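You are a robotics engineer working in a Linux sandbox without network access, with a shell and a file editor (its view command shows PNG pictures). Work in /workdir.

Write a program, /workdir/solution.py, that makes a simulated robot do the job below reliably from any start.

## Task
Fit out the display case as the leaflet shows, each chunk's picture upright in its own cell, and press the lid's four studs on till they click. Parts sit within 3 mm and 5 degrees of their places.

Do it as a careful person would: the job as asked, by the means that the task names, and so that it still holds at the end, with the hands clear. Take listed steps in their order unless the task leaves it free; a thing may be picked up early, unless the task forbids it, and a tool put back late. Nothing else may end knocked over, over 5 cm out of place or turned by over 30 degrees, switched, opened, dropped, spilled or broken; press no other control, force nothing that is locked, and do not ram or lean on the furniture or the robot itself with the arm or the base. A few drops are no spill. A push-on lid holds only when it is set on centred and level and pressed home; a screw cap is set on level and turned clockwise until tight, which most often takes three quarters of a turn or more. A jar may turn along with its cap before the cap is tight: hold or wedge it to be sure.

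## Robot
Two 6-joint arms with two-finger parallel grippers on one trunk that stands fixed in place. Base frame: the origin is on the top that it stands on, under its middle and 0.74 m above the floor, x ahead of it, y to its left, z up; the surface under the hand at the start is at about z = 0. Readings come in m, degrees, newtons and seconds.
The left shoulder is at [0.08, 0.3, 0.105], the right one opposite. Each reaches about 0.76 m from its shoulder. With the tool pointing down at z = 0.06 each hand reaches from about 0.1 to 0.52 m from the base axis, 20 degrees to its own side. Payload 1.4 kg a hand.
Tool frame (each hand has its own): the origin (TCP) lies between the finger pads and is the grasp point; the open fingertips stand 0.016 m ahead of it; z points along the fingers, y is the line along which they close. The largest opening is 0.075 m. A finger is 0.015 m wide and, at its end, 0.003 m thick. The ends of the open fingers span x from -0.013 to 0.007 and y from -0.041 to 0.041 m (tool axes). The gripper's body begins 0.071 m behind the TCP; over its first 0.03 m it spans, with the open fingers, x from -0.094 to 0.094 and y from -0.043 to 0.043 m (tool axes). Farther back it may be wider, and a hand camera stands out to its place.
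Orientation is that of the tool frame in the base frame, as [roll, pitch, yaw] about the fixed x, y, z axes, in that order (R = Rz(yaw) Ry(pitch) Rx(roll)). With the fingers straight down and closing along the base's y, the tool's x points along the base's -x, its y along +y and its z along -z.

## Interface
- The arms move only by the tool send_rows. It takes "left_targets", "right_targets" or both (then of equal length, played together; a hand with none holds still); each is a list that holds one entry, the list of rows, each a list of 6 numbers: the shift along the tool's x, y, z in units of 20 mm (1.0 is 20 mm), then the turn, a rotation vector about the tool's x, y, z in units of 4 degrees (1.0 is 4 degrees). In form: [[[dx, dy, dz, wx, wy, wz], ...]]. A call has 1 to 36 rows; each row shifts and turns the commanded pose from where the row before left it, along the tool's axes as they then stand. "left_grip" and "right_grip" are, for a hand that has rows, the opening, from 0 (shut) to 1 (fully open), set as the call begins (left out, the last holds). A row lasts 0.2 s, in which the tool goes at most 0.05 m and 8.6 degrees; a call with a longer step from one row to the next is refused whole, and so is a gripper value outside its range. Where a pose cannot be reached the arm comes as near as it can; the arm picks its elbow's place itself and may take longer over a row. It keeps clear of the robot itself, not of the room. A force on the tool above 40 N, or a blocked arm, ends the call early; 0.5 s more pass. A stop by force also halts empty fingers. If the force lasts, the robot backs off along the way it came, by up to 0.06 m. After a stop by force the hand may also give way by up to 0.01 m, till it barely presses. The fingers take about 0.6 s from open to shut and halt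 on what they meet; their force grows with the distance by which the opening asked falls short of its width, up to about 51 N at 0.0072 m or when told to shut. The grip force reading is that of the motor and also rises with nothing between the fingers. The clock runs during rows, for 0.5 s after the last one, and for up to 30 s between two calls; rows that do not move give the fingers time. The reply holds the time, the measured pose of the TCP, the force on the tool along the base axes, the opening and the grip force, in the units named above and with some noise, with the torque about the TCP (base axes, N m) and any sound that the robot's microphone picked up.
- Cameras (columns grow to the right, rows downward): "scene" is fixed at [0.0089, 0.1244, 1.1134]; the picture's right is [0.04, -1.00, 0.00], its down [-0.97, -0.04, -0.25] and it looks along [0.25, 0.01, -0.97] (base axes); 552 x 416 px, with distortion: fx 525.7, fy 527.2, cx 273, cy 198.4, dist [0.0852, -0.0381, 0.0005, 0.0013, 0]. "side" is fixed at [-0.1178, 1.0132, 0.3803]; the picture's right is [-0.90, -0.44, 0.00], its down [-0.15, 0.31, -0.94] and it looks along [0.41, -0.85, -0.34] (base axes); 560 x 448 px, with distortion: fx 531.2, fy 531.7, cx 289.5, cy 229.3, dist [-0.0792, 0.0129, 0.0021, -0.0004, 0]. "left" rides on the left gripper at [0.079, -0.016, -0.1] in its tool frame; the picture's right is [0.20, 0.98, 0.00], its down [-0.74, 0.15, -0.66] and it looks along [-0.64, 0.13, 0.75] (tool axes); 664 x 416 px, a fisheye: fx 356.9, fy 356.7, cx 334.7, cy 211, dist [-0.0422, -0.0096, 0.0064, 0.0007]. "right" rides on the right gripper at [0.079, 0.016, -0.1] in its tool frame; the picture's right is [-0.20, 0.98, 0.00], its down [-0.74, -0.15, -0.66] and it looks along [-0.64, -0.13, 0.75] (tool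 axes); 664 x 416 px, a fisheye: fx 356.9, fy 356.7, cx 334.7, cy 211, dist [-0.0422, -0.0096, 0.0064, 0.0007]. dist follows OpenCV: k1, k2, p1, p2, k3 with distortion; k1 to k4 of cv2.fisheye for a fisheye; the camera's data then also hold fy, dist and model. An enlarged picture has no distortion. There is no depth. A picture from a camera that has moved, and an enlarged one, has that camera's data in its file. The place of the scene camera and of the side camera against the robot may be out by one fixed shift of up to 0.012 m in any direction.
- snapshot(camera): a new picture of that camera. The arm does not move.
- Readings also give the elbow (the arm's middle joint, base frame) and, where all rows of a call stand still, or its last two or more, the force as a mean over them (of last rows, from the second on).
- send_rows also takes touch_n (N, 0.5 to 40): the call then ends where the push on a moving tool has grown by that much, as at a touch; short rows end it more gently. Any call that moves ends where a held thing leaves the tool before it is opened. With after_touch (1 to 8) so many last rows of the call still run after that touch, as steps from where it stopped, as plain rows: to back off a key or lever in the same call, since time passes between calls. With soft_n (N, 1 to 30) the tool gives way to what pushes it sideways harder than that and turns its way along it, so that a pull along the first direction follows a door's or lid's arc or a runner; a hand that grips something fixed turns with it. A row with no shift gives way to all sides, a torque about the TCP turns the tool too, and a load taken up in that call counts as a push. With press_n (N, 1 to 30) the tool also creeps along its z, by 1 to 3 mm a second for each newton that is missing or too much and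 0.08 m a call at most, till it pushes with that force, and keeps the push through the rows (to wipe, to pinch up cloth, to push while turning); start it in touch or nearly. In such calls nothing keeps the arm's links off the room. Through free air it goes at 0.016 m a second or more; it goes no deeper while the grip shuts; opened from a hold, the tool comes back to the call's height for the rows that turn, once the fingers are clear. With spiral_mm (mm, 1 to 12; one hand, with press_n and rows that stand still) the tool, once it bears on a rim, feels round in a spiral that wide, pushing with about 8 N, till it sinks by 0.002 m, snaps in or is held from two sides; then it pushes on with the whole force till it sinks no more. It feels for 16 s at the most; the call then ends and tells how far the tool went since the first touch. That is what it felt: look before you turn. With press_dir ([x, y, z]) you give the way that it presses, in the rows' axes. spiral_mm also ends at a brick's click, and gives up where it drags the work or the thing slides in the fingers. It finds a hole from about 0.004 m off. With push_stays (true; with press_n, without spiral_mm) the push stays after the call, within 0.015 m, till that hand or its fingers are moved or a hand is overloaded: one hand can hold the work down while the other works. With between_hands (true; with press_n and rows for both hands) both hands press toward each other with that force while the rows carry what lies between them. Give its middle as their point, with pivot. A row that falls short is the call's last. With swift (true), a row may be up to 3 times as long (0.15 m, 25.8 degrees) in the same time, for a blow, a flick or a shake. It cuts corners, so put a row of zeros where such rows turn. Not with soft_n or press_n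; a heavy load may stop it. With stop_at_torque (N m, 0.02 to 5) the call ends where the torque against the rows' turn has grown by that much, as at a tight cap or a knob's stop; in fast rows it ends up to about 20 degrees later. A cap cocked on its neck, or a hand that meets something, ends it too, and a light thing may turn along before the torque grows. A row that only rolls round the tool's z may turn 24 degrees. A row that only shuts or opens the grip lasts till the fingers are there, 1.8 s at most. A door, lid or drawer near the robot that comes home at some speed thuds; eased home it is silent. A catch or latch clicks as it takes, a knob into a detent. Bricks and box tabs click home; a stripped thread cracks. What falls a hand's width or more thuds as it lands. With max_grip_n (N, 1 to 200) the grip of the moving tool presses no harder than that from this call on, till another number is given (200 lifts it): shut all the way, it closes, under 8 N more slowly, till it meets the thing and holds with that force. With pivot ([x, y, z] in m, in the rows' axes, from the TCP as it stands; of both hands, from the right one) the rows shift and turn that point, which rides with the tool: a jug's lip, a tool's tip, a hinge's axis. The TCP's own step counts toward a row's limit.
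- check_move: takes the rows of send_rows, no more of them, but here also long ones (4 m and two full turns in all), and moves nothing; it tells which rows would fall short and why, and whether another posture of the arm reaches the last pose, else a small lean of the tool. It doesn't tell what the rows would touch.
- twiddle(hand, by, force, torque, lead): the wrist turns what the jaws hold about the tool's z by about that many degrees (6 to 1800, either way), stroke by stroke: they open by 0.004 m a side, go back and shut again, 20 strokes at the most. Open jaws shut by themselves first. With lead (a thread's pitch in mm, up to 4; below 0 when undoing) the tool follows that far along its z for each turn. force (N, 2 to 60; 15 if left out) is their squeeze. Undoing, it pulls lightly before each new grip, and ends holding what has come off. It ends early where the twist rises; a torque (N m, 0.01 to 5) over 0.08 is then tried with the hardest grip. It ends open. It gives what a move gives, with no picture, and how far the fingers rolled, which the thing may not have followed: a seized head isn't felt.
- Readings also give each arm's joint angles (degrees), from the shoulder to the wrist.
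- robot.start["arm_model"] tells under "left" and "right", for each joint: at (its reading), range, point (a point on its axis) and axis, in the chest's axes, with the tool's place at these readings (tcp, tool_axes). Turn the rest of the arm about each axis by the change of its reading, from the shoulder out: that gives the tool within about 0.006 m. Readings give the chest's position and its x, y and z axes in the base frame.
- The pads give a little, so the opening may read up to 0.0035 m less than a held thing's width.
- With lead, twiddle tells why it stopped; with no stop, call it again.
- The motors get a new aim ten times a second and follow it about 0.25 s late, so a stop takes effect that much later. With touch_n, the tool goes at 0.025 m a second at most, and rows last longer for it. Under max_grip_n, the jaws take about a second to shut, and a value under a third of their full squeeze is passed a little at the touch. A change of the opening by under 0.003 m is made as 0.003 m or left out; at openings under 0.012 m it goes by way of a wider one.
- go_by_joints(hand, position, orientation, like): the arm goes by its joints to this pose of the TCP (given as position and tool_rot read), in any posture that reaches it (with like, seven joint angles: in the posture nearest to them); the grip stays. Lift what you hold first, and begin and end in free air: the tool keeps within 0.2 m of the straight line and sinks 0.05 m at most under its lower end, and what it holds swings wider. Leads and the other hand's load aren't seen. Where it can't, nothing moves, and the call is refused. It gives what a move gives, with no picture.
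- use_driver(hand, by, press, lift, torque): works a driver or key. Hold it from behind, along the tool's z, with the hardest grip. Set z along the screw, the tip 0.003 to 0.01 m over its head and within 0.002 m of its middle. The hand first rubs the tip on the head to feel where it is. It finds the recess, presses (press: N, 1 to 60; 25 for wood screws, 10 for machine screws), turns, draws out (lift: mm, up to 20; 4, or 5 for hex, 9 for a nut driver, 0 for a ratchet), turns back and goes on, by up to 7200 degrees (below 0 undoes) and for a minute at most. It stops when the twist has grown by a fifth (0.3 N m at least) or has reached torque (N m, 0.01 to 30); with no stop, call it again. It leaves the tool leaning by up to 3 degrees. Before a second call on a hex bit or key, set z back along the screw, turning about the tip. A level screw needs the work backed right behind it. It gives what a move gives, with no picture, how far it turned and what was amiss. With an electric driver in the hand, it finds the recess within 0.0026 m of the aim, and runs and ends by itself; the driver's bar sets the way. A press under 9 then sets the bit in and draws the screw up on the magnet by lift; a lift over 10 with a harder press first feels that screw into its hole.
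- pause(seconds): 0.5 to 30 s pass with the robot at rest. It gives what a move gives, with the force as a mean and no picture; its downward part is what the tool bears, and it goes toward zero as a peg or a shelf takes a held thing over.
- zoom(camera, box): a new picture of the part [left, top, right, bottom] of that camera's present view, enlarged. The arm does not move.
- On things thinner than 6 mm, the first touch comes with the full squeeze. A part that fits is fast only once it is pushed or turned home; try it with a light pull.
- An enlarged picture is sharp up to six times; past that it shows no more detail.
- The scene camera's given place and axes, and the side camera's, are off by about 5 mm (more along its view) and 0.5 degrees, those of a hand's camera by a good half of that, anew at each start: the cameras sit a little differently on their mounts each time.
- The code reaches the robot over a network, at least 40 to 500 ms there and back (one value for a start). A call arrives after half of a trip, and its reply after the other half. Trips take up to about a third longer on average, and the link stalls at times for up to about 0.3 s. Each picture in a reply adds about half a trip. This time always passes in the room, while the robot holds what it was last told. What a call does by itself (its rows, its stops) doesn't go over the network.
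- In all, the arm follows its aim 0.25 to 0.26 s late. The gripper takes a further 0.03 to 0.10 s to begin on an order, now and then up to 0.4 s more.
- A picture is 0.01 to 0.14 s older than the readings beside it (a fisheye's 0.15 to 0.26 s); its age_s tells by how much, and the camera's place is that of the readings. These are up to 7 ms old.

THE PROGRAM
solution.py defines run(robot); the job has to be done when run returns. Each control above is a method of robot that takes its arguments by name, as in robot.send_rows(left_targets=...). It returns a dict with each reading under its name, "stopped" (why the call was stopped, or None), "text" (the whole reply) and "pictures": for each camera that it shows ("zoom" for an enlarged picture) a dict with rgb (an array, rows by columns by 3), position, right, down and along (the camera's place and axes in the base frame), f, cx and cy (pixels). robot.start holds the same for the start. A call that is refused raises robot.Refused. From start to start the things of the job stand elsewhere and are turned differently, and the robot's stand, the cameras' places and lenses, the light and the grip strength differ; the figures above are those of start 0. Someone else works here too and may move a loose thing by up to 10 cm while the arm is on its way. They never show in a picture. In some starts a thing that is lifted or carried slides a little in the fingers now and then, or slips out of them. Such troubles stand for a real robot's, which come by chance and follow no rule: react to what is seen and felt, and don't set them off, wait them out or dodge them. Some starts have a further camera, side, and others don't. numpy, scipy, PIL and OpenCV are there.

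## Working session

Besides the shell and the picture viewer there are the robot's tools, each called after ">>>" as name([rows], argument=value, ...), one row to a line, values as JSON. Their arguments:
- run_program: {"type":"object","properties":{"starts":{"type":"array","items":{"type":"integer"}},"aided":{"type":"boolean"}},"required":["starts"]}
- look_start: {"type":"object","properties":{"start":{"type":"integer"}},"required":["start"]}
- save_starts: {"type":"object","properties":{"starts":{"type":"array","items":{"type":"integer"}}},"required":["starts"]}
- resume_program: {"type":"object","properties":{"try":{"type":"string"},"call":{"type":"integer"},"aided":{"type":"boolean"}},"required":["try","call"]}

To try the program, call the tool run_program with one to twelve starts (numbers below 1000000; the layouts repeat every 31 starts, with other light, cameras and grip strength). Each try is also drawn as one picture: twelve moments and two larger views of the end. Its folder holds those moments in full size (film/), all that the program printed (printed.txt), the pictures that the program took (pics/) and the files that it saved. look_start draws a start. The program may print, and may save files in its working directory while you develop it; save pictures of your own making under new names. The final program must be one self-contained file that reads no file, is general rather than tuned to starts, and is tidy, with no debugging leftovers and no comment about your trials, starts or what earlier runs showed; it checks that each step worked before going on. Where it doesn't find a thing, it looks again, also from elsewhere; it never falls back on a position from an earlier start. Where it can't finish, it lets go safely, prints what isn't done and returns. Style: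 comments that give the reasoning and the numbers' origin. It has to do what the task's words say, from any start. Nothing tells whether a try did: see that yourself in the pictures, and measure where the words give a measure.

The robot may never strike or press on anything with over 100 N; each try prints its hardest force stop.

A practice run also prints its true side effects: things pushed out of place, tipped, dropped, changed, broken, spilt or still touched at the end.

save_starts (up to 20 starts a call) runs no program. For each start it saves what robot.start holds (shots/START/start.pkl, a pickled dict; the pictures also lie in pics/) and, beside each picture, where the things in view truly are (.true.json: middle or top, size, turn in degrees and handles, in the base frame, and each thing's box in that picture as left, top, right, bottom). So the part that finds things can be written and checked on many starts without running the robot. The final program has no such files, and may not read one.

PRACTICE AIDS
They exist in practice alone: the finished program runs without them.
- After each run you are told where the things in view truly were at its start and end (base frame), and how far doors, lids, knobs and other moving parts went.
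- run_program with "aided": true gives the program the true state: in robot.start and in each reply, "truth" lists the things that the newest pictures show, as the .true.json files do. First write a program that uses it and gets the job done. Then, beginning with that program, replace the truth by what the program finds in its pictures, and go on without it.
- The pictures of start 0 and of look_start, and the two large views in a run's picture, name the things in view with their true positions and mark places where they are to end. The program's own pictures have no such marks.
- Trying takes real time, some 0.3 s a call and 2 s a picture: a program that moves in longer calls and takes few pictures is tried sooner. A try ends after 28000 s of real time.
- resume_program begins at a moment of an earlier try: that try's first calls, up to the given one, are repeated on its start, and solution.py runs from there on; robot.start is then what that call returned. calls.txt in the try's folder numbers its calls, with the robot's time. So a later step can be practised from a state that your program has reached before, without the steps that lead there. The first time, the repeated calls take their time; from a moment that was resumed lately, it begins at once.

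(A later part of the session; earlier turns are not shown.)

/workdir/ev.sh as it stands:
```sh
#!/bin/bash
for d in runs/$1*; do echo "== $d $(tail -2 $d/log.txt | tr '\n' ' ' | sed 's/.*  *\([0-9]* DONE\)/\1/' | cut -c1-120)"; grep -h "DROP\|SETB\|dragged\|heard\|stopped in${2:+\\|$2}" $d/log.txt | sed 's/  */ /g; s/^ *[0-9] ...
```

>>> run_program(starts=[21,23,24,25,27,28,29,30], aided=true)

```text
start 21: the program ran to its end; ended at 230 s after 122 calls; force stops 0; side effects: case short2 is still touched; picture: runs/026_start21/film.png
truly, at the start (base frame, m): display case middle [0.35, 0.204, 0.024], turned -92.0 degrees; long divider middle [0.393, 0.543, 0.019], turned -88.0 degrees; short divider middle [0.297, 0.539, 0.019], turned -88.0 degrees; short divider middle [0.329, 0.54, 0.019], turned -88.0 degrees; short divider middle [0.361, 0.542, 0.019], turned -88.0 degrees; red painted chunk middle [0.172, -0.129, 0.01], turned -131.0 degrees; yellow painted chunk middle [0.142, 0.211, 0.01], turned -62.0 degrees; blue painted chunk middle [0.288, -0.194, 0.01], turned -143.0 degrees; pink painted chunk middle [0.105, 0.088, 0.01], turned -15.0 degrees; green painted chunk middle [0.455, 0.019, 0.01], turned 158.0 degrees; black painted chunk middle [0.358, -0.122, 0.01], turned -55.0 degrees; orange painted chunk middle [0.293, -0.019, 0.01], turned -67.0 degrees; purple painted chunk middle [0.231, 0.253, 0.01], turned -163.0 degrees; clear lid middle [0.528, -0.184, 0.012], turned -114.0 degrees; press stud middle [0.197, 0.352, 0.008], turned -89.0 degrees; press stud middle [0.457, 0.424, 0.008], turned 108.0 degrees
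truly, at the end (base frame, m): display case middle [0.35, 0.199, 0.024], turned -92.0 degrees; long divider middle [0.351, 0.199, 0.022], turned -92.0 degrees; short divider middle [0.295, 0.539, 0.019], turned -87.0 degrees; short divider middle [0.327, 0.54, 0.019], turned -87.0 degrees; short divider middle [0.248, -0.042, 0.101], turned 172.0 degrees; red painted chunk middle [0.172, -0.129, 0.01], turned -131.0 degrees; yellow painted chunk middle [0.142, 0.211, 0.01], turned -62.0 degrees; blue painted chunk middle [0.288, -0.194, 0.01], turned -143.0 degrees; pink painted chunk middle [0.105, 0.088, 0.01], turned -15.0 degrees; green painted chunk middle [0.455, 0.019, 0.01], turned 158.0 degrees; black painted chunk middle [0.358, -0.122, 0.01], turned -55.0 degrees; orange painted chunk middle [0.293, -0.019, 0.01], turned -67.0 degrees; purple painted chunk middle [0.231, 0.253, 0.01], turned -163.0 degrees; clear lid middle [0.528, -0.184, 0.012], turned -114.0 degrees; press stud middle [0.197, 0.352, 0.008], turned -89.0 degrees; press stud middle [0.457, 0.424, 0.008], turned 108.0 degrees

start 23: the program ran to its end; ended at 2235 s after 803 calls; force stops 0; side effects: case short0 is still touched; picture: runs/026_start23/film.png
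truly, at the start (base frame, m): display case middle [0.351, 0.188, 0.024], turned -90.0 degrees; long divider middle [0.312, 0.588, 0.019], turned -61.0 degrees; short divider middle [0.228, 0.541, 0.019], turned -61.0 degrees; short divider middle [0.256, 0.556, 0.019], turned -61.0 degrees; short divider middle [0.284, 0.572, 0.019], turned -61.0 degrees; red painted chunk middle [0.243, -0.008, 0.01], turned 18.0 degrees; yellow painted chunk middle [0.23, 0.2, 0.01], turned 135.0 degrees; blue painted chunk middle [0.241, -0.124, 0.01], turned 138.0 degrees; pink painted chunk middle [0.097, -0.01, 0.01], turned 104.0 degrees; green painted chunk middle [0.32, -0.322, 0.01], turned -32.0 degrees; black painted chunk middle [0.264, -0.289, 0.01], turned 91.0 degrees; orange painted chunk middle [0.305, -0.047, 0.01], turned -95.0 degrees; purple painted chunk middle [0.478, 0.165, 0.01], turned -127.0 degrees; clear lid middle [0.536, -0.155, 0.012], turned -68.0 degrees; press stud middle [0.158, 0.344, 0.008], turned -76.0 degrees; press stud middle [0.435, 0.372, 0.008], turned 71.0 degrees
truly, at the end (base frame, m): display case middle [0.347, 0.208, 0.024], turned -89.0 degrees; long divider middle [0.347, 0.208, 0.022], turned -89.0 degrees; short divider middle [0.347, 0.146, 0.053], turned 1.0 degrees; short divider middle [0.346, 0.276, 0.022], turned -179.0 degrees; short divider middle [0.347, 0.208, 0.022], turned -179.0 degrees; red painted chunk middle [0.243, -0.008, 0.01], turned 18.0 degrees; yellow painted chunk middle [0.23, 0.2, 0.01], turned 135.0 degrees; blue painted chunk middle [0.241, -0.124, 0.01], turned 138.0 degrees; pink painted chunk middle [0.097, -0.01, 0.01], turned 104.0 degrees; green painted chunk middle [0.32, -0.322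, 0.01], turned -32.0 degrees; black painted chunk middle [0.264, -0.289, 0.01], turned 91.0 degrees; orange painted chunk middle [0.305, -0.047, 0.01], turned -95.0 degrees; purple painted chunk middle [0.478, 0.165, 0.01], turned -127.0 degrees; clear lid middle [0.536, -0.155, 0.012], turned -68.0 degrees; press stud middle [0.158, 0.344, 0.008], turned -76.0 degrees; press stud middle [0.435, 0.372, 0.008], turned 71.0 degrees

start 24: the program ran to its end; ended at 531 s after 236 calls; force stops 0; side effects: none; picture: runs/026_start24/film.png
truly, at the start (base frame, m): display case middle [0.333, -0.023, 0.024], turned 99.0 degrees; long divider middle [0.371, 0.352, 0.019], turned -88.0 degrees; short divider middle [0.275, 0.349, 0.019], turned -88.0 degrees; short divider middle [0.307, 0.35, 0.019], turned -88.0 degrees; short divider middle [0.339, 0.351, 0.019], turned -88.0 degrees; red painted chunk middle [0.49, -0.141, 0.01], turned 46.0 degrees; yellow painted chunk middle [0.376, -0.223, 0.01], turned 151.0 degrees; blue painted chunk middle [0.318, -0.421, 0.01], turned -19.0 degrees; pink painted chunk middle [0.176, -0.061, 0.01], turned 156.0 degrees; green painted chunk middle [0.17, -0.219, 0.01], turned 119.0 degrees; black painted chunk middle [0.261, -0.528, 0.01], turned 112.0 degrees; orange painted chunk middle [0.391, -0.565, 0.01], turned -131.0 degrees; purple painted chunk middle [0.211, -0.384, 0.01], turned -154.0 degrees; clear lid middle [0.509, -0.366, 0.012], turned 84.0 degrees; press stud middle [0.084, 0.091, 0.008], turned 161.0 degrees; press stud middle [0.255, 0.228, 0.008], turned -10.0 degrees
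truly, at the end (base frame, m): display case middle [0.333, -0.023, 0.024], turned 99.0 degrees; long divider middle [0.333, -0.023, 0.022], turned 99.0 degrees; short divider middle [0.323, 0.044, 0.022], turned 9.0 degrees; short divider middle [0.344, -0.09, 0.022], turned 9.0 degrees; short divider middle [0.333, -0.023, 0.022], turned 9.0 degrees; red painted chunk middle [0.49, -0.141, 0.01], turned 46.0 degrees; yellow painted chunk middle [0.376, -0.223, 0.01], turned 151.0 degrees; blue painted chunk middle [0.318, -0.421, 0.01], turned -19.0 degrees; pink painted chunk middle [0.176, -0.061, 0.01], turned 156.0 degrees; green painted chunk middle [0.17, -0.219, 0.01], turned 119.0 degrees; black painted chunk middle [0.261, -0.528, 0.01], turned 112.0 degrees; orange painted chunk middle [0.391, -0.565, 0.01], turned -131.0 degrees; purple painted chunk middle [0.211, -0.384, 0.01], turned -154.0 degrees; clear lid middle [0.509, -0.366, 0.012], turned 84.0 degrees; press stud middle [0.084, 0.091, 0.008], turned 161.0 degrees; press stud middle [0.255, 0.228, 0.008], turned -10.0 degrees

start 25: the program ran to its end; ended at 125 s after 70 calls; force stops 0; side effects: none; picture: runs/026_start25/film.png
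truly, at the start (base frame, m): display case middle [0.359, 0.214, 0.024], turned -95.0 degrees; long divider middle [0.262, 0.529, 0.019], turned -106.0 degrees; short divider middle [0.169, 0.555, 0.019], turned -106.0 degrees; short divider middle [0.2, 0.547, 0.019], turned -106.0 degrees; short divider middle [0.231, 0.538, 0.019], turned -106.0 degrees; red painted chunk middle [0.141, -0.176, 0.01], turned 51.0 degrees; yellow painted chunk middle [0.206, 0.145, 0.01], turned 113.0 degrees; blue painted chunk middle [0.211, -0.2, 0.01], turned -79.0 degrees; pink painted chunk middle [0.093, 0.005, 0.01], turned 0.0 degrees; green painted chunk middle [0.259, -0.033, 0.01], turned 44.0 degrees; black painted chunk middle [0.315, -0.107, 0.01], turned 78.0 degrees; orange painted chunk middle [0.184, -0.276, 0.01], turned -27.0 degrees; purple painted chunk middle [0.229, -0.094, 0.01], turned -145.0 degrees; clear lid middle [0.468, -0.124, 0.012], turned -81.0 degrees; press stud middle [0.634, 0.599, 0.008], turned -45.0 degrees; press stud middle [0.501, 0.328, 0.008], turned -156.0 degrees
truly, at the end (base frame, m): display case middle [0.359, 0.214, 0.024], turned -95.0 degrees; long divider middle [0.262, 0.531, 0.019], turned -105.0 degrees; short divider middle [0.169, 0.555, 0.019], turned -106.0 degrees; short divider middle [0.2, 0.547, 0.019], turned -106.0 degrees; short divider middle [0.231, 0.538, 0.019], turned -106.0 degrees; red painted chunk middle [0.141, -0.176, 0.01], turned 51.0 degrees; yellow painted chunk middle [0.206, 0.145, 0.01], turned 113.0 degrees; blue painted chunk middle [0.211, -0.2, 0.01], turned -79.0 degrees; pink painted chunk middle [0.093, 0.005, 0.01], turned 0.0 degrees; green painted chunk middle [0.259,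 -0.033, 0.01], turned 44.0 degrees; black painted chunk middle [0.315, -0.107, 0.01], turned 78.0 degrees; orange painted chunk middle [0.184, -0.276, 0.01], turned -27.0 degrees; purple painted chunk middle [0.229, -0.094, 0.01], turned -145.0 degrees; clear lid middle [0.468, -0.124, 0.012], turned -81.0 degrees; press stud middle [0.634, 0.599, 0.008], turned -45.0 degrees; press stud middle [0.501, 0.328, 0.008], turned -156.0 degrees

start 27: the program ran to its end; ended at 706 s after 337 calls; force stops 2, the hardest at 57 N; side effects: none; picture: runs/026_start27/film.png
truly, at the start (base frame, m): display case middle [0.306, 0.116, 0.024], turned 9.0 degrees; long divider middle [0.319, 0.394, 0.019], turned -73.0 degrees; short divider middle [0.227, 0.366, 0.019], turned -73.0 degrees; short divider middle [0.257, 0.375, 0.019], turned -73.0 degrees; short divider middle [0.288, 0.385, 0.019], turned -73.0 degrees; red painted chunk middle [0.252, -0.109, 0.01], turned 163.0 degrees; yellow painted chunk middle [0.398, -0.308, 0.01], turned -171.0 degrees; blue painted chunk middle [0.207, -0.034, 0.01], turned -84.0 degrees; pink painted chunk middle [0.438, -0.084, 0.01], turned -162.0 degrees; green painted chunk middle [0.084, -0.121, 0.01], turned -147.0 degrees; black painted chunk middle [0.156, -0.269, 0.01], turned 151.0 degrees; orange painted chunk middle [0.194, -0.205, 0.01], turned -105.0 degrees; purple painted chunk middle [0.346, -0.138, 0.01], turned 123.0 degrees; clear lid middle [0.56, -0.318, 0.012], turned -72.0 degrees; press stud middle [0.464, 0.607, 0.008], turned -94.0 degrees; press stud middle [0.389, 0.431, 0.008], turned 51.0 degrees
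truly, at the end (base frame, m): display case middle [0.306, 0.112, 0.024], turned 10.0 degrees; long divider middle [0.306, 0.112, 0.022], turned 10.0 degrees; short divider middle [0.251, 0.368, 0.003], turned -79.0 degrees; short divider middle [0.239, 0.1, 0.022], turned -80.0 degrees; short divider middle [0.306, 0.112, 0.022], turned -80.0 degrees; red painted chunk middle [0.252, -0.109, 0.01], turned 163.0 degrees; yellow painted chunk middle [0.398, -0.308, 0.01], turned -171.0 degrees; blue painted chunk middle [0.207, -0.034, 0.01], turned -84.0 degrees; pink painted chunk middle [0.438, -0.084, 0.01], turned -162.0 degrees; green painted chunk middle [0.084, -0.121, 0.01], turned -147.0 degrees; black painted chunk middle [0.156, -0.269, 0.01], turned 151.0 degrees; orange painted chunk middle [0.194, -0.205, 0.01], turned -105.0 degrees; purple painted chunk middle [0.346, -0.138, 0.01], turned 123.0 degrees; clear lid middle [0.56, -0.318, 0.012], turned -72.0 degrees; press stud middle [0.464, 0.607, 0.008], turned -94.0 degrees; press stud middle [0.389, 0.431, 0.008], turned 51.0 degrees

start 28: the program ran to its end; ended at 602 s after 274 calls; force stops 1, the hardest at 52 N; side effects: none; picture: runs/026_start28/film.png
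truly, at the start (base frame, m): display case middle [0.338, 0.2, 0.024], turned -90.0 degrees; long divider middle [0.318, 0.584, 0.019], turned -67.0 degrees; short divider middle [0.23, 0.546, 0.019], turned -67.0 degrees; short divider middle [0.26, 0.559, 0.019], turned -67.0 degrees; short divider middle [0.289, 0.572, 0.019], turned -67.0 degrees; red painted chunk middle [0.132, 0.081, 0.01], turned -36.0 degrees; yellow painted chunk middle [0.268, -0.153, 0.01], turned -120.0 degrees; blue painted chunk middle [0.338, 0.0, 0.01], turned 75.0 degrees; pink painted chunk middle [0.227, 0.299, 0.01], turned 21.0 degrees; green painted chunk middle [0.436, -0.175, 0.01], turned -94.0 degrees; black painted chunk middle [0.101, -0.179, 0.01], turned 73.0 degrees; orange painted chunk middle [0.299, -0.085, 0.01], turned 79.0 degrees; purple painted chunk middle [0.484, 0.103, 0.01], turned 40.0 degrees; clear lid middle [0.576, -0.123, 0.012], turned -92.0 degrees; press stud middle [0.444, 0.364, 0.008], turned 68.0 degrees; press stud middle [0.287, 0.412, 0.008], turned 53.0 degrees
truly, at the end (base frame, m): display case middle [0.337, 0.201, 0.024], turned -90.0 degrees; long divider middle [0.338, 0.201, 0.022], turned -90.0 degrees; short divider middle [0.338, 0.133, 0.022], turned 0.0 degrees; short divider middle [0.337, 0.269, 0.022], turned -180.0 degrees; short divider middle [0.337, 0.201, 0.022], turned 0.0 degrees; red painted chunk middle [0.132, 0.081, 0.01], turned -36.0 degrees; yellow painted chunk middle [0.268, -0.153, 0.01], turned -120.0 degrees; blue painted chunk middle [0.338, 0.0, 0.01], turned 75.0 degrees; pink painted chunk middle [0.227, 0.299, 0.01], turned 21.0 degrees; green painted chunk middle [0.436, -0.175, 0.01],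 turned -94.0 degrees; black painted chunk middle [0.101, -0.179, 0.01], turned 73.0 degrees; orange painted chunk middle [0.299, -0.085, 0.01], turned 79.0 degrees; purple painted chunk middle [0.484, 0.103, 0.01], turned 40.0 degrees; clear lid middle [0.576, -0.123, 0.012], turned -92.0 degrees; press stud middle [0.444, 0.364, 0.008], turned 68.0 degrees; press stud middle [0.287, 0.412, 0.008], turned 53.0 degrees

start 29: the program ran to its end; ended at 465 s after 293 calls; force stops 0; side effects: none; picture: runs/026_start29/film.png
truly, at the start (base frame, m): display case middle [0.351, 0.208, 0.024], turned -87.0 degrees; long divider middle [0.425, 0.555, 0.019], turned -95.0 degrees; short divider middle [0.329, 0.564, 0.019], turned -95.0 degrees; short divider middle [0.361, 0.561, 0.019], turned -95.0 degrees; short divider middle [0.393, 0.558, 0.019], turned -95.0 degrees; red painted chunk middle [0.451, -0.232, 0.01], turned 151.0 degrees; yellow painted chunk middle [0.215, 0.075, 0.01], turned -155.0 degrees; blue painted chunk middle [0.167, -0.106, 0.01], turned -9.0 degrees; pink painted chunk middle [0.475, 0.151, 0.01], turned 6.0 degrees; green painted chunk middle [0.148, -0.176, 0.01], turned -111.0 degrees; black painted chunk middle [0.205, -0.291, 0.01], turned -19.0 degrees; orange painted chunk middle [0.298, -0.275, 0.01], turned 60.0 degrees; purple painted chunk middle [0.328, -0.077, 0.01], turned -139.0 degrees; clear lid middle [0.556, -0.083, 0.012], turned -10.0 degrees; press stud middle [0.365, 0.444, 0.008], turned 167.0 degrees; press stud middle [0.245, 0.332, 0.008], turned -23.0 degrees
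truly, at the end (base frame, m): display case middle [0.351, 0.208, 0.024], turned -87.0 degrees; long divider middle [0.351, 0.208, 0.022], turned -87.0 degrees; short divider middle [0.331, 0.568, 0.019], turned -94.0 degrees; short divider middle [0.38, 0.455, 0.014], turned -92.0 degrees; short divider middle [0.351, 0.208, 0.022], turned -177.0 degrees; red painted chunk middle [0.451, -0.232, 0.01], turned 151.0 degrees; yellow painted chunk middle [0.215, 0.075, 0.01], turned -155.0 degrees; blue painted chunk middle [0.167, -0.106, 0.01], turned -9.0 degrees; pink painted chunk middle [0.475, 0.151, 0.01], turned 6.0 degrees; green painted chunk middle [0.148, -0.176, 0.01], turned -111.0 degrees; black painted chunk middle [0.205, -0.291, 0.01], turned -19.0 degrees; orange painted chunk middle [0.298, -0.275, 0.01], turned 60.0 degrees; purple painted chunk middle [0.328, -0.077, 0.01], turned -139.0 degrees; clear lid middle [0.556, -0.083, 0.012], turned -10.0 degrees; press stud middle [0.362, 0.449, 0.008], turned 168.0 degrees; press stud middle [0.245, 0.332, 0.008], turned -23.0 degrees

start 30: the program ran to its end; ended at 455 s after 213 calls; force stops 1, the hardest at 45 N; side effects: none; picture: runs/026_start30/film.png
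truly, at the start (base frame, m): display case middle [0.345, 0.159, 0.024], turned -87.0 degrees; long divider middle [0.359, 0.463, 0.019], turned -68.0 degrees; short divider middle [0.27, 0.428, 0.019], turned -68.0 degrees; short divider middle [0.3, 0.44, 0.019], turned -68.0 degrees; short divider middle [0.329, 0.452, 0.019], turned -68.0 degrees; red painted chunk middle [0.176, -0.067, 0.01], turned 76.0 degrees; yellow painted chunk middle [0.221, 0.178, 0.01], turned -109.0 degrees; blue painted chunk middle [0.215, -0.23, 0.01], turned -12.0 degrees; pink painted chunk middle [0.228, 0.0, 0.01], turned 59.0 degrees; green painted chunk middle [0.121, 0.155, 0.01], turned 139.0 degrees; black painted chunk middle [0.169, -0.18, 0.01], turned 0.0 degrees; orange painted chunk middle [0.204, 0.081, 0.01], turned 10.0 degrees; purple painted chunk middle [0.299, -0.038, 0.01], turned 113.0 degrees; clear lid middle [0.522, -0.188, 0.012], turned 135.0 degrees; press stud middle [0.452, 0.33, 0.008], turned 176.0 degrees; press stud middle [0.498, 0.28, 0.008], turned 119.0 degrees
truly, at the end (base frame, m): display case middle [0.343, 0.159, 0.024], turned -87.0 degrees; long divider middle [0.343, 0.158, 0.022], turned -87.0 degrees; short divider middle [0.266, 0.428, 0.019], turned -68.0 degrees; short divider middle [0.294, 0.441, 0.019], turned -68.0 degrees; short divider middle [0.368, 0.217, 0.05], turned -155.0 degrees; red painted chunk middle [0.176, -0.067, 0.01], turned 76.0 degrees; yellow painted chunk middle [0.221, 0.178, 0.01], turned -109.0 degrees; blue painted chunk middle [0.215, -0.23, 0.01], turned -12.0 degrees; pink painted chunk middle [0.228, 0.0, 0.01], turned 59.0 degrees; green painted chunk middle [0.121, 0.155, 0.01],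 turned 139.0 degrees; black painted chunk middle [0.169, -0.18, 0.01], turned 0.0 degrees; orange painted chunk middle [0.204, 0.081, 0.01], turned 10.0 degrees; purple painted chunk middle [0.299, -0.038, 0.01], turned 113.0 degrees; clear lid middle [0.522, -0.188, 0.012], turned 135.0 degrees; press stud middle [0.452, 0.33, 0.008], turned 176.0 degrees; press stud middle [0.498, 0.28, 0.008], turned 119.0 degrees
```

```bash
cd /workdir && ./ev.sh 026 "" 16
```

```text
== runs/026_start21 <run_path>.Setback: the hands cannot meet to pass the short divider 1  
35 DROP long  [0.3 0.2 0.0]
74 DROP short  1 [0.3 0.2 0.1]
90 SETBACK#3 the hands cannot meet to pass the short  1 @ fetch hand_over meeting
114 SETBACK#4 no clear way for the left arm @ fetch hand_over travel route
121 SETBACK#5 the left hand did not see the short  1 @ fetch hand_over
121 SETBACK#6 there is no spot to put the short  1 on @ set_aside
121 SETBACK#7 the hands cannot meet to pass the short  1 @ fetch hand_over meeting
121 SETBACK#8 there is no spot to put the short  1 on @ set_aside
121 SETBACK#9 the hands cannot meet to pass the short  1 @ fetch hand_over meeting
121 SETBACK#10 there is no spot to put the short  1 on @ set_aside
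121 SETBACK#11 the hands cannot meet to pass the short  1 @ fetch hand_over meeting
121 SETBACK#12 there is no spot to put the short  1 on @ set_aside
121 SETBACK#13 the hands cannot meet to pass the short  1 @ fetch hand_over meeting
121 SETBACK#14 there is no spot to put the short  1 on @ set_aside
121 SETBACK#15 the hands cannot meet to pass the short  1 @ fetch hand_over meeting
121 SETBACK#16 there is no spot to put the short  1 on @ set_aside
== runs/026_start23 <run_path>.Setback: the short divider 3 did not go down into its seat  
36 DROP long  [0.3 0.1 0.1 ]
75 DROP short  1 [0.3 0.3 0.1]
92 SETBACK#3 the hands cannot meet to pass the short  1 @ fetch hand_over meeting
126 SETBACK#4 the short  1 cannot be fitted as it is held @ bring
165 DROP short  2 [0.3 0.2 0.1 ]
176 SETBACK#7 the short  2 was not where it had been @ fetch take sight_part expect
178 SETBACK#8 the short  2 was not where it had been @ fetch take sight_part sight expect
180 SETBACK#9 the short  2 was not where it had been @ fetch take sight_part expect
188 SETBACK#10 the fingers missed the short  2 @ fetch take
200 SETBACK#12 the short  2 was not where it had been @ fetch take sight_part sight expect
203 SETBACK#13 the short  2 was not where it had been @ fetch take sight_part expect
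205 SETBACK#14 the short  2 was not where it had been @ fetch drag_clear sight_part sight expect
235 DROP short  3 [0.3 0.1 0.1 ]
261 SETBACK#16 the fingers missed the short  3 @ fetch take
265 SETBACK#17 the short  3 was not where it had been @ fetch take sight_part sight expect
270 SETBACK#19 the short  3 was not where it had been @ fetch take sight_part expect
== runs/026_start24 235 DONE 
39 l stopped in row 5 (left hand): the held thing left the tool
39 DROP long  [0.4 0.2 0.1]
39 SETBACK#1 row 1 steps farther than a row can; nothing moved @ bring travel follow send send call _answer
78 DROP short  1 [0.3 0.3 0.1 ]
117 DROP short  2 [0.3 0.3 0.1 ]
160 DROP short  3 [0.2 0.3 0.1]
184 SETBACK#5 the right hand did not see the short  3 @ fetch hand_over
== runs/026_start25 <run_path>.Setback: the long divider was not where it had been  
31 DROP long  [0.2 0.5 0.0]
39 SETBACK#2 the long  was not where it had been @ fetch take sight_part expect
41 SETBACK#3 the long  was not where it had been @ fetch take sight_part sight expect
43 SETBACK#4 the long  was not where it had been @ fetch take sight_part expect
45 SETBACK#5 the long  was not where it had been @ fetch take sight_part sight expect
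47 SETBACK#6 the long  was not where it had been @ fetch take sight_part expect
49 SETBACK#7 the long  was not where it had been @ fetch take sight_part sight expect
51 SETBACK#8 the long  was not where it had been @ fetch take sight_part expect
55 SETBACK#9 the long  was not where it had been @ fetch take sight_part sight expect
58 SETBACK#10 the long  was not where it had been @ fetch take sight_part expect
60 SETBACK#11 the long  was not where it had been @ fetch take sight_part sight expect
62 SETBACK#12 the long  was not where it had been @ fetch take sight_part expect
64 SETBACK#13 the long  was not where it had been @ fetch take sight_part sight expect
66 SETBACK#14 the long  was not where it had been @ fetch take sight_part expect
68 SETBACK#15 the long  was not where it had been @ fetch take sight_part sight expect
70 SETBACK#16 the long  was not where it had been @ fetch take sight_part expect
== runs/026_start27 <run_path>.Setback: the short divider 3 was not where it had been  
34 DROP long  [0.3 0.1 0.1]
73 DROP short  1 [0.2 0.4 0.1 ]
113 DROP short  2 [0.2 0.1 0.0]
154 DROP short  3 [0.2 0.3 0.0]
171 dragged [-22. 0. 0.] [-4.3 3.1 0.0 0.5 0.6 0.1]
187 dragged [-27.7 -11.4 0. ] [-28.0 -11.8 0.6 0.1 0.7 0.5]
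188 SETBACK#5 the left arm was held up @ fetch drag_clear withdraw move follow
199 SETBACK#6 the short  3 was not where it had been @ fetch take sight_part expect
204 dragged [-27.7 -11.4 0. ] [-2.5 -0.5 -0.1 0.1 0.6 0.1 ]
219 l stopped in row 4 (left hand): the force on the tool passed its limit at 57 N (the readings are from after the stop)
219 SETBACK#7 the left arm was held up @ fetch take move follow
225 dragged [-27.7 -11.4 0. ] [-6.2 -3. 1.3 -0.6 0.6 -0.5]
236 SETBACK#8 the short  3 was not where it had been @ fetch take sight_part expect
241 dragged [-27.7 -11.4 0. ] [ 0.1 0.1 -3.0 -0.5 -0.1 -0.6]
252 SETBACK#9 the short  3 was not where it had been @ fetch drag_clear sight_part expect
252 SETBACK#10 no hand can reach the short  3 @ fetch drag_clear
== runs/026_start28 274 DONE 
32 DROP long  [0.3 0.4 0.1]
70 DROP short  1 [0.3 0.5 0.1 ]
81 SETBACK#3 the short  1 was not where it had been @ fetch take sight_part expect
89 SETBACK#4 the fingers missed the short  1 @ fetch take
91 SETBACK#5 the short  1 was not where it had been @ fetch take sight_part sight expect
93 SETBACK#6 the short  1 was not where it had been @ fetch take sight_part expect
97 SETBACK#7 the short  1 was not where it had been @ fetch take sight_part sight expect
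100 SETBACK#8 the short  1 was not where it had been @ fetch take sight_part expect
102 SETBACK#9 the short  1 was not where it had been @ fetch take sight_part sight expect
111 SETBACK#10 the fingers missed the short  1 @ fetch take
116 l stopped in row 5 (left hand): the force on the tool passed its limit at 52 N (the readings are from after the stop)
116 SETBACK#11 the left arm was held up @ fetch take move follow
119 SETBACK#12 the short  1 was not where it had been @ fetch take sight_part sight expect
131 SETBACK#13 the short  1 was not where it had been @ fetch take sight_part sight
161 DROP short  2 [0.2 0.5 0.1 ]
200 DROP short  3 [0.3 0.4 0.1 ]
== runs/026_start29 <run_path>.Setback: no hand can reach the short divider 2  
35 DROP long  [0.4 0.4 0.1]
51 dragged [-27.7 -11.4 0. ] [ 1.5 0.2 1.8 0.1 -0.3 0.4]
77 SETBACK#2 the long  cannot be fitted as it is held @ bring
123 DROP short  1 [0.3 0.5 0.0]
133 SETBACK#4 the short  1 was not where it had been @ fetch take sight_part expect
135 SETBACK#5 the short  1 was not where it had been @ fetch drag_clear sight_part sight expect
137 SETBACK#6 the short  1 was not where it had been @ fetch take sight_part expect
142 dragged [ 0. 30. 0.] [-0.0 26.8 0.3 -0.1 -0.0 -0.1]
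151 SETBACK#7 the short  1 was not where it had been @ fetch take sight_part expect
153 SETBACK#8 the short  1 was not where it had been @ fetch take sight_part sight expect
184 DROP short  2 [0.3 0.4 0.1]
194 SETBACK#10 no hand can reach the short  2 @ fetch drag_clear
== runs/026_start30 <run_path>.Setback: the short divider 1 was not where it had been  
31 DROP long  [0.3 0.2 0.1 ]
49 l stopped in row 5 (left hand): the held thing left the tool
49 SETBACK#2 the left arm was held up @ fetch take withdraw move follow
66 l stopped in row 6 (left hand): the held thing left the tool
66 SETBACK#3 the left arm was held up @ fetch hand_over travel follow
74 SETBACK#4 the long  was not where it had been @ fetch take sight_part sight expect
77 SETBACK#5 the long  was not where it had been @ fetch drag_clear sight_part sight expect
84 SETBACK#6 the long  was not where it had been @ fetch take sight_part sight
130 DROP short  1 [0.3 0.2 0.1 ]
150 SETBACK#8 the fingers missed the short  1 @ fetch take
153 SETBACK#9 the short  1 was not where it had been @ fetch take sight_part sight expect
156 SETBACK#10 the short  1 was not where it had been @ fetch drag_clear sight_part sight expect
158 SETBACK#11 the short  1 was not where it had been @ fetch take sight_part sight expect
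164 SETBACK#14 the short  1 was not where it had been @ fetch take sight_part expect
173 SETBACK#15 the fingers missed the short  1 @ fetch take
186 SETBACK#17 the short  1 was not where it had been @ fetch take sight_part sight expect
```

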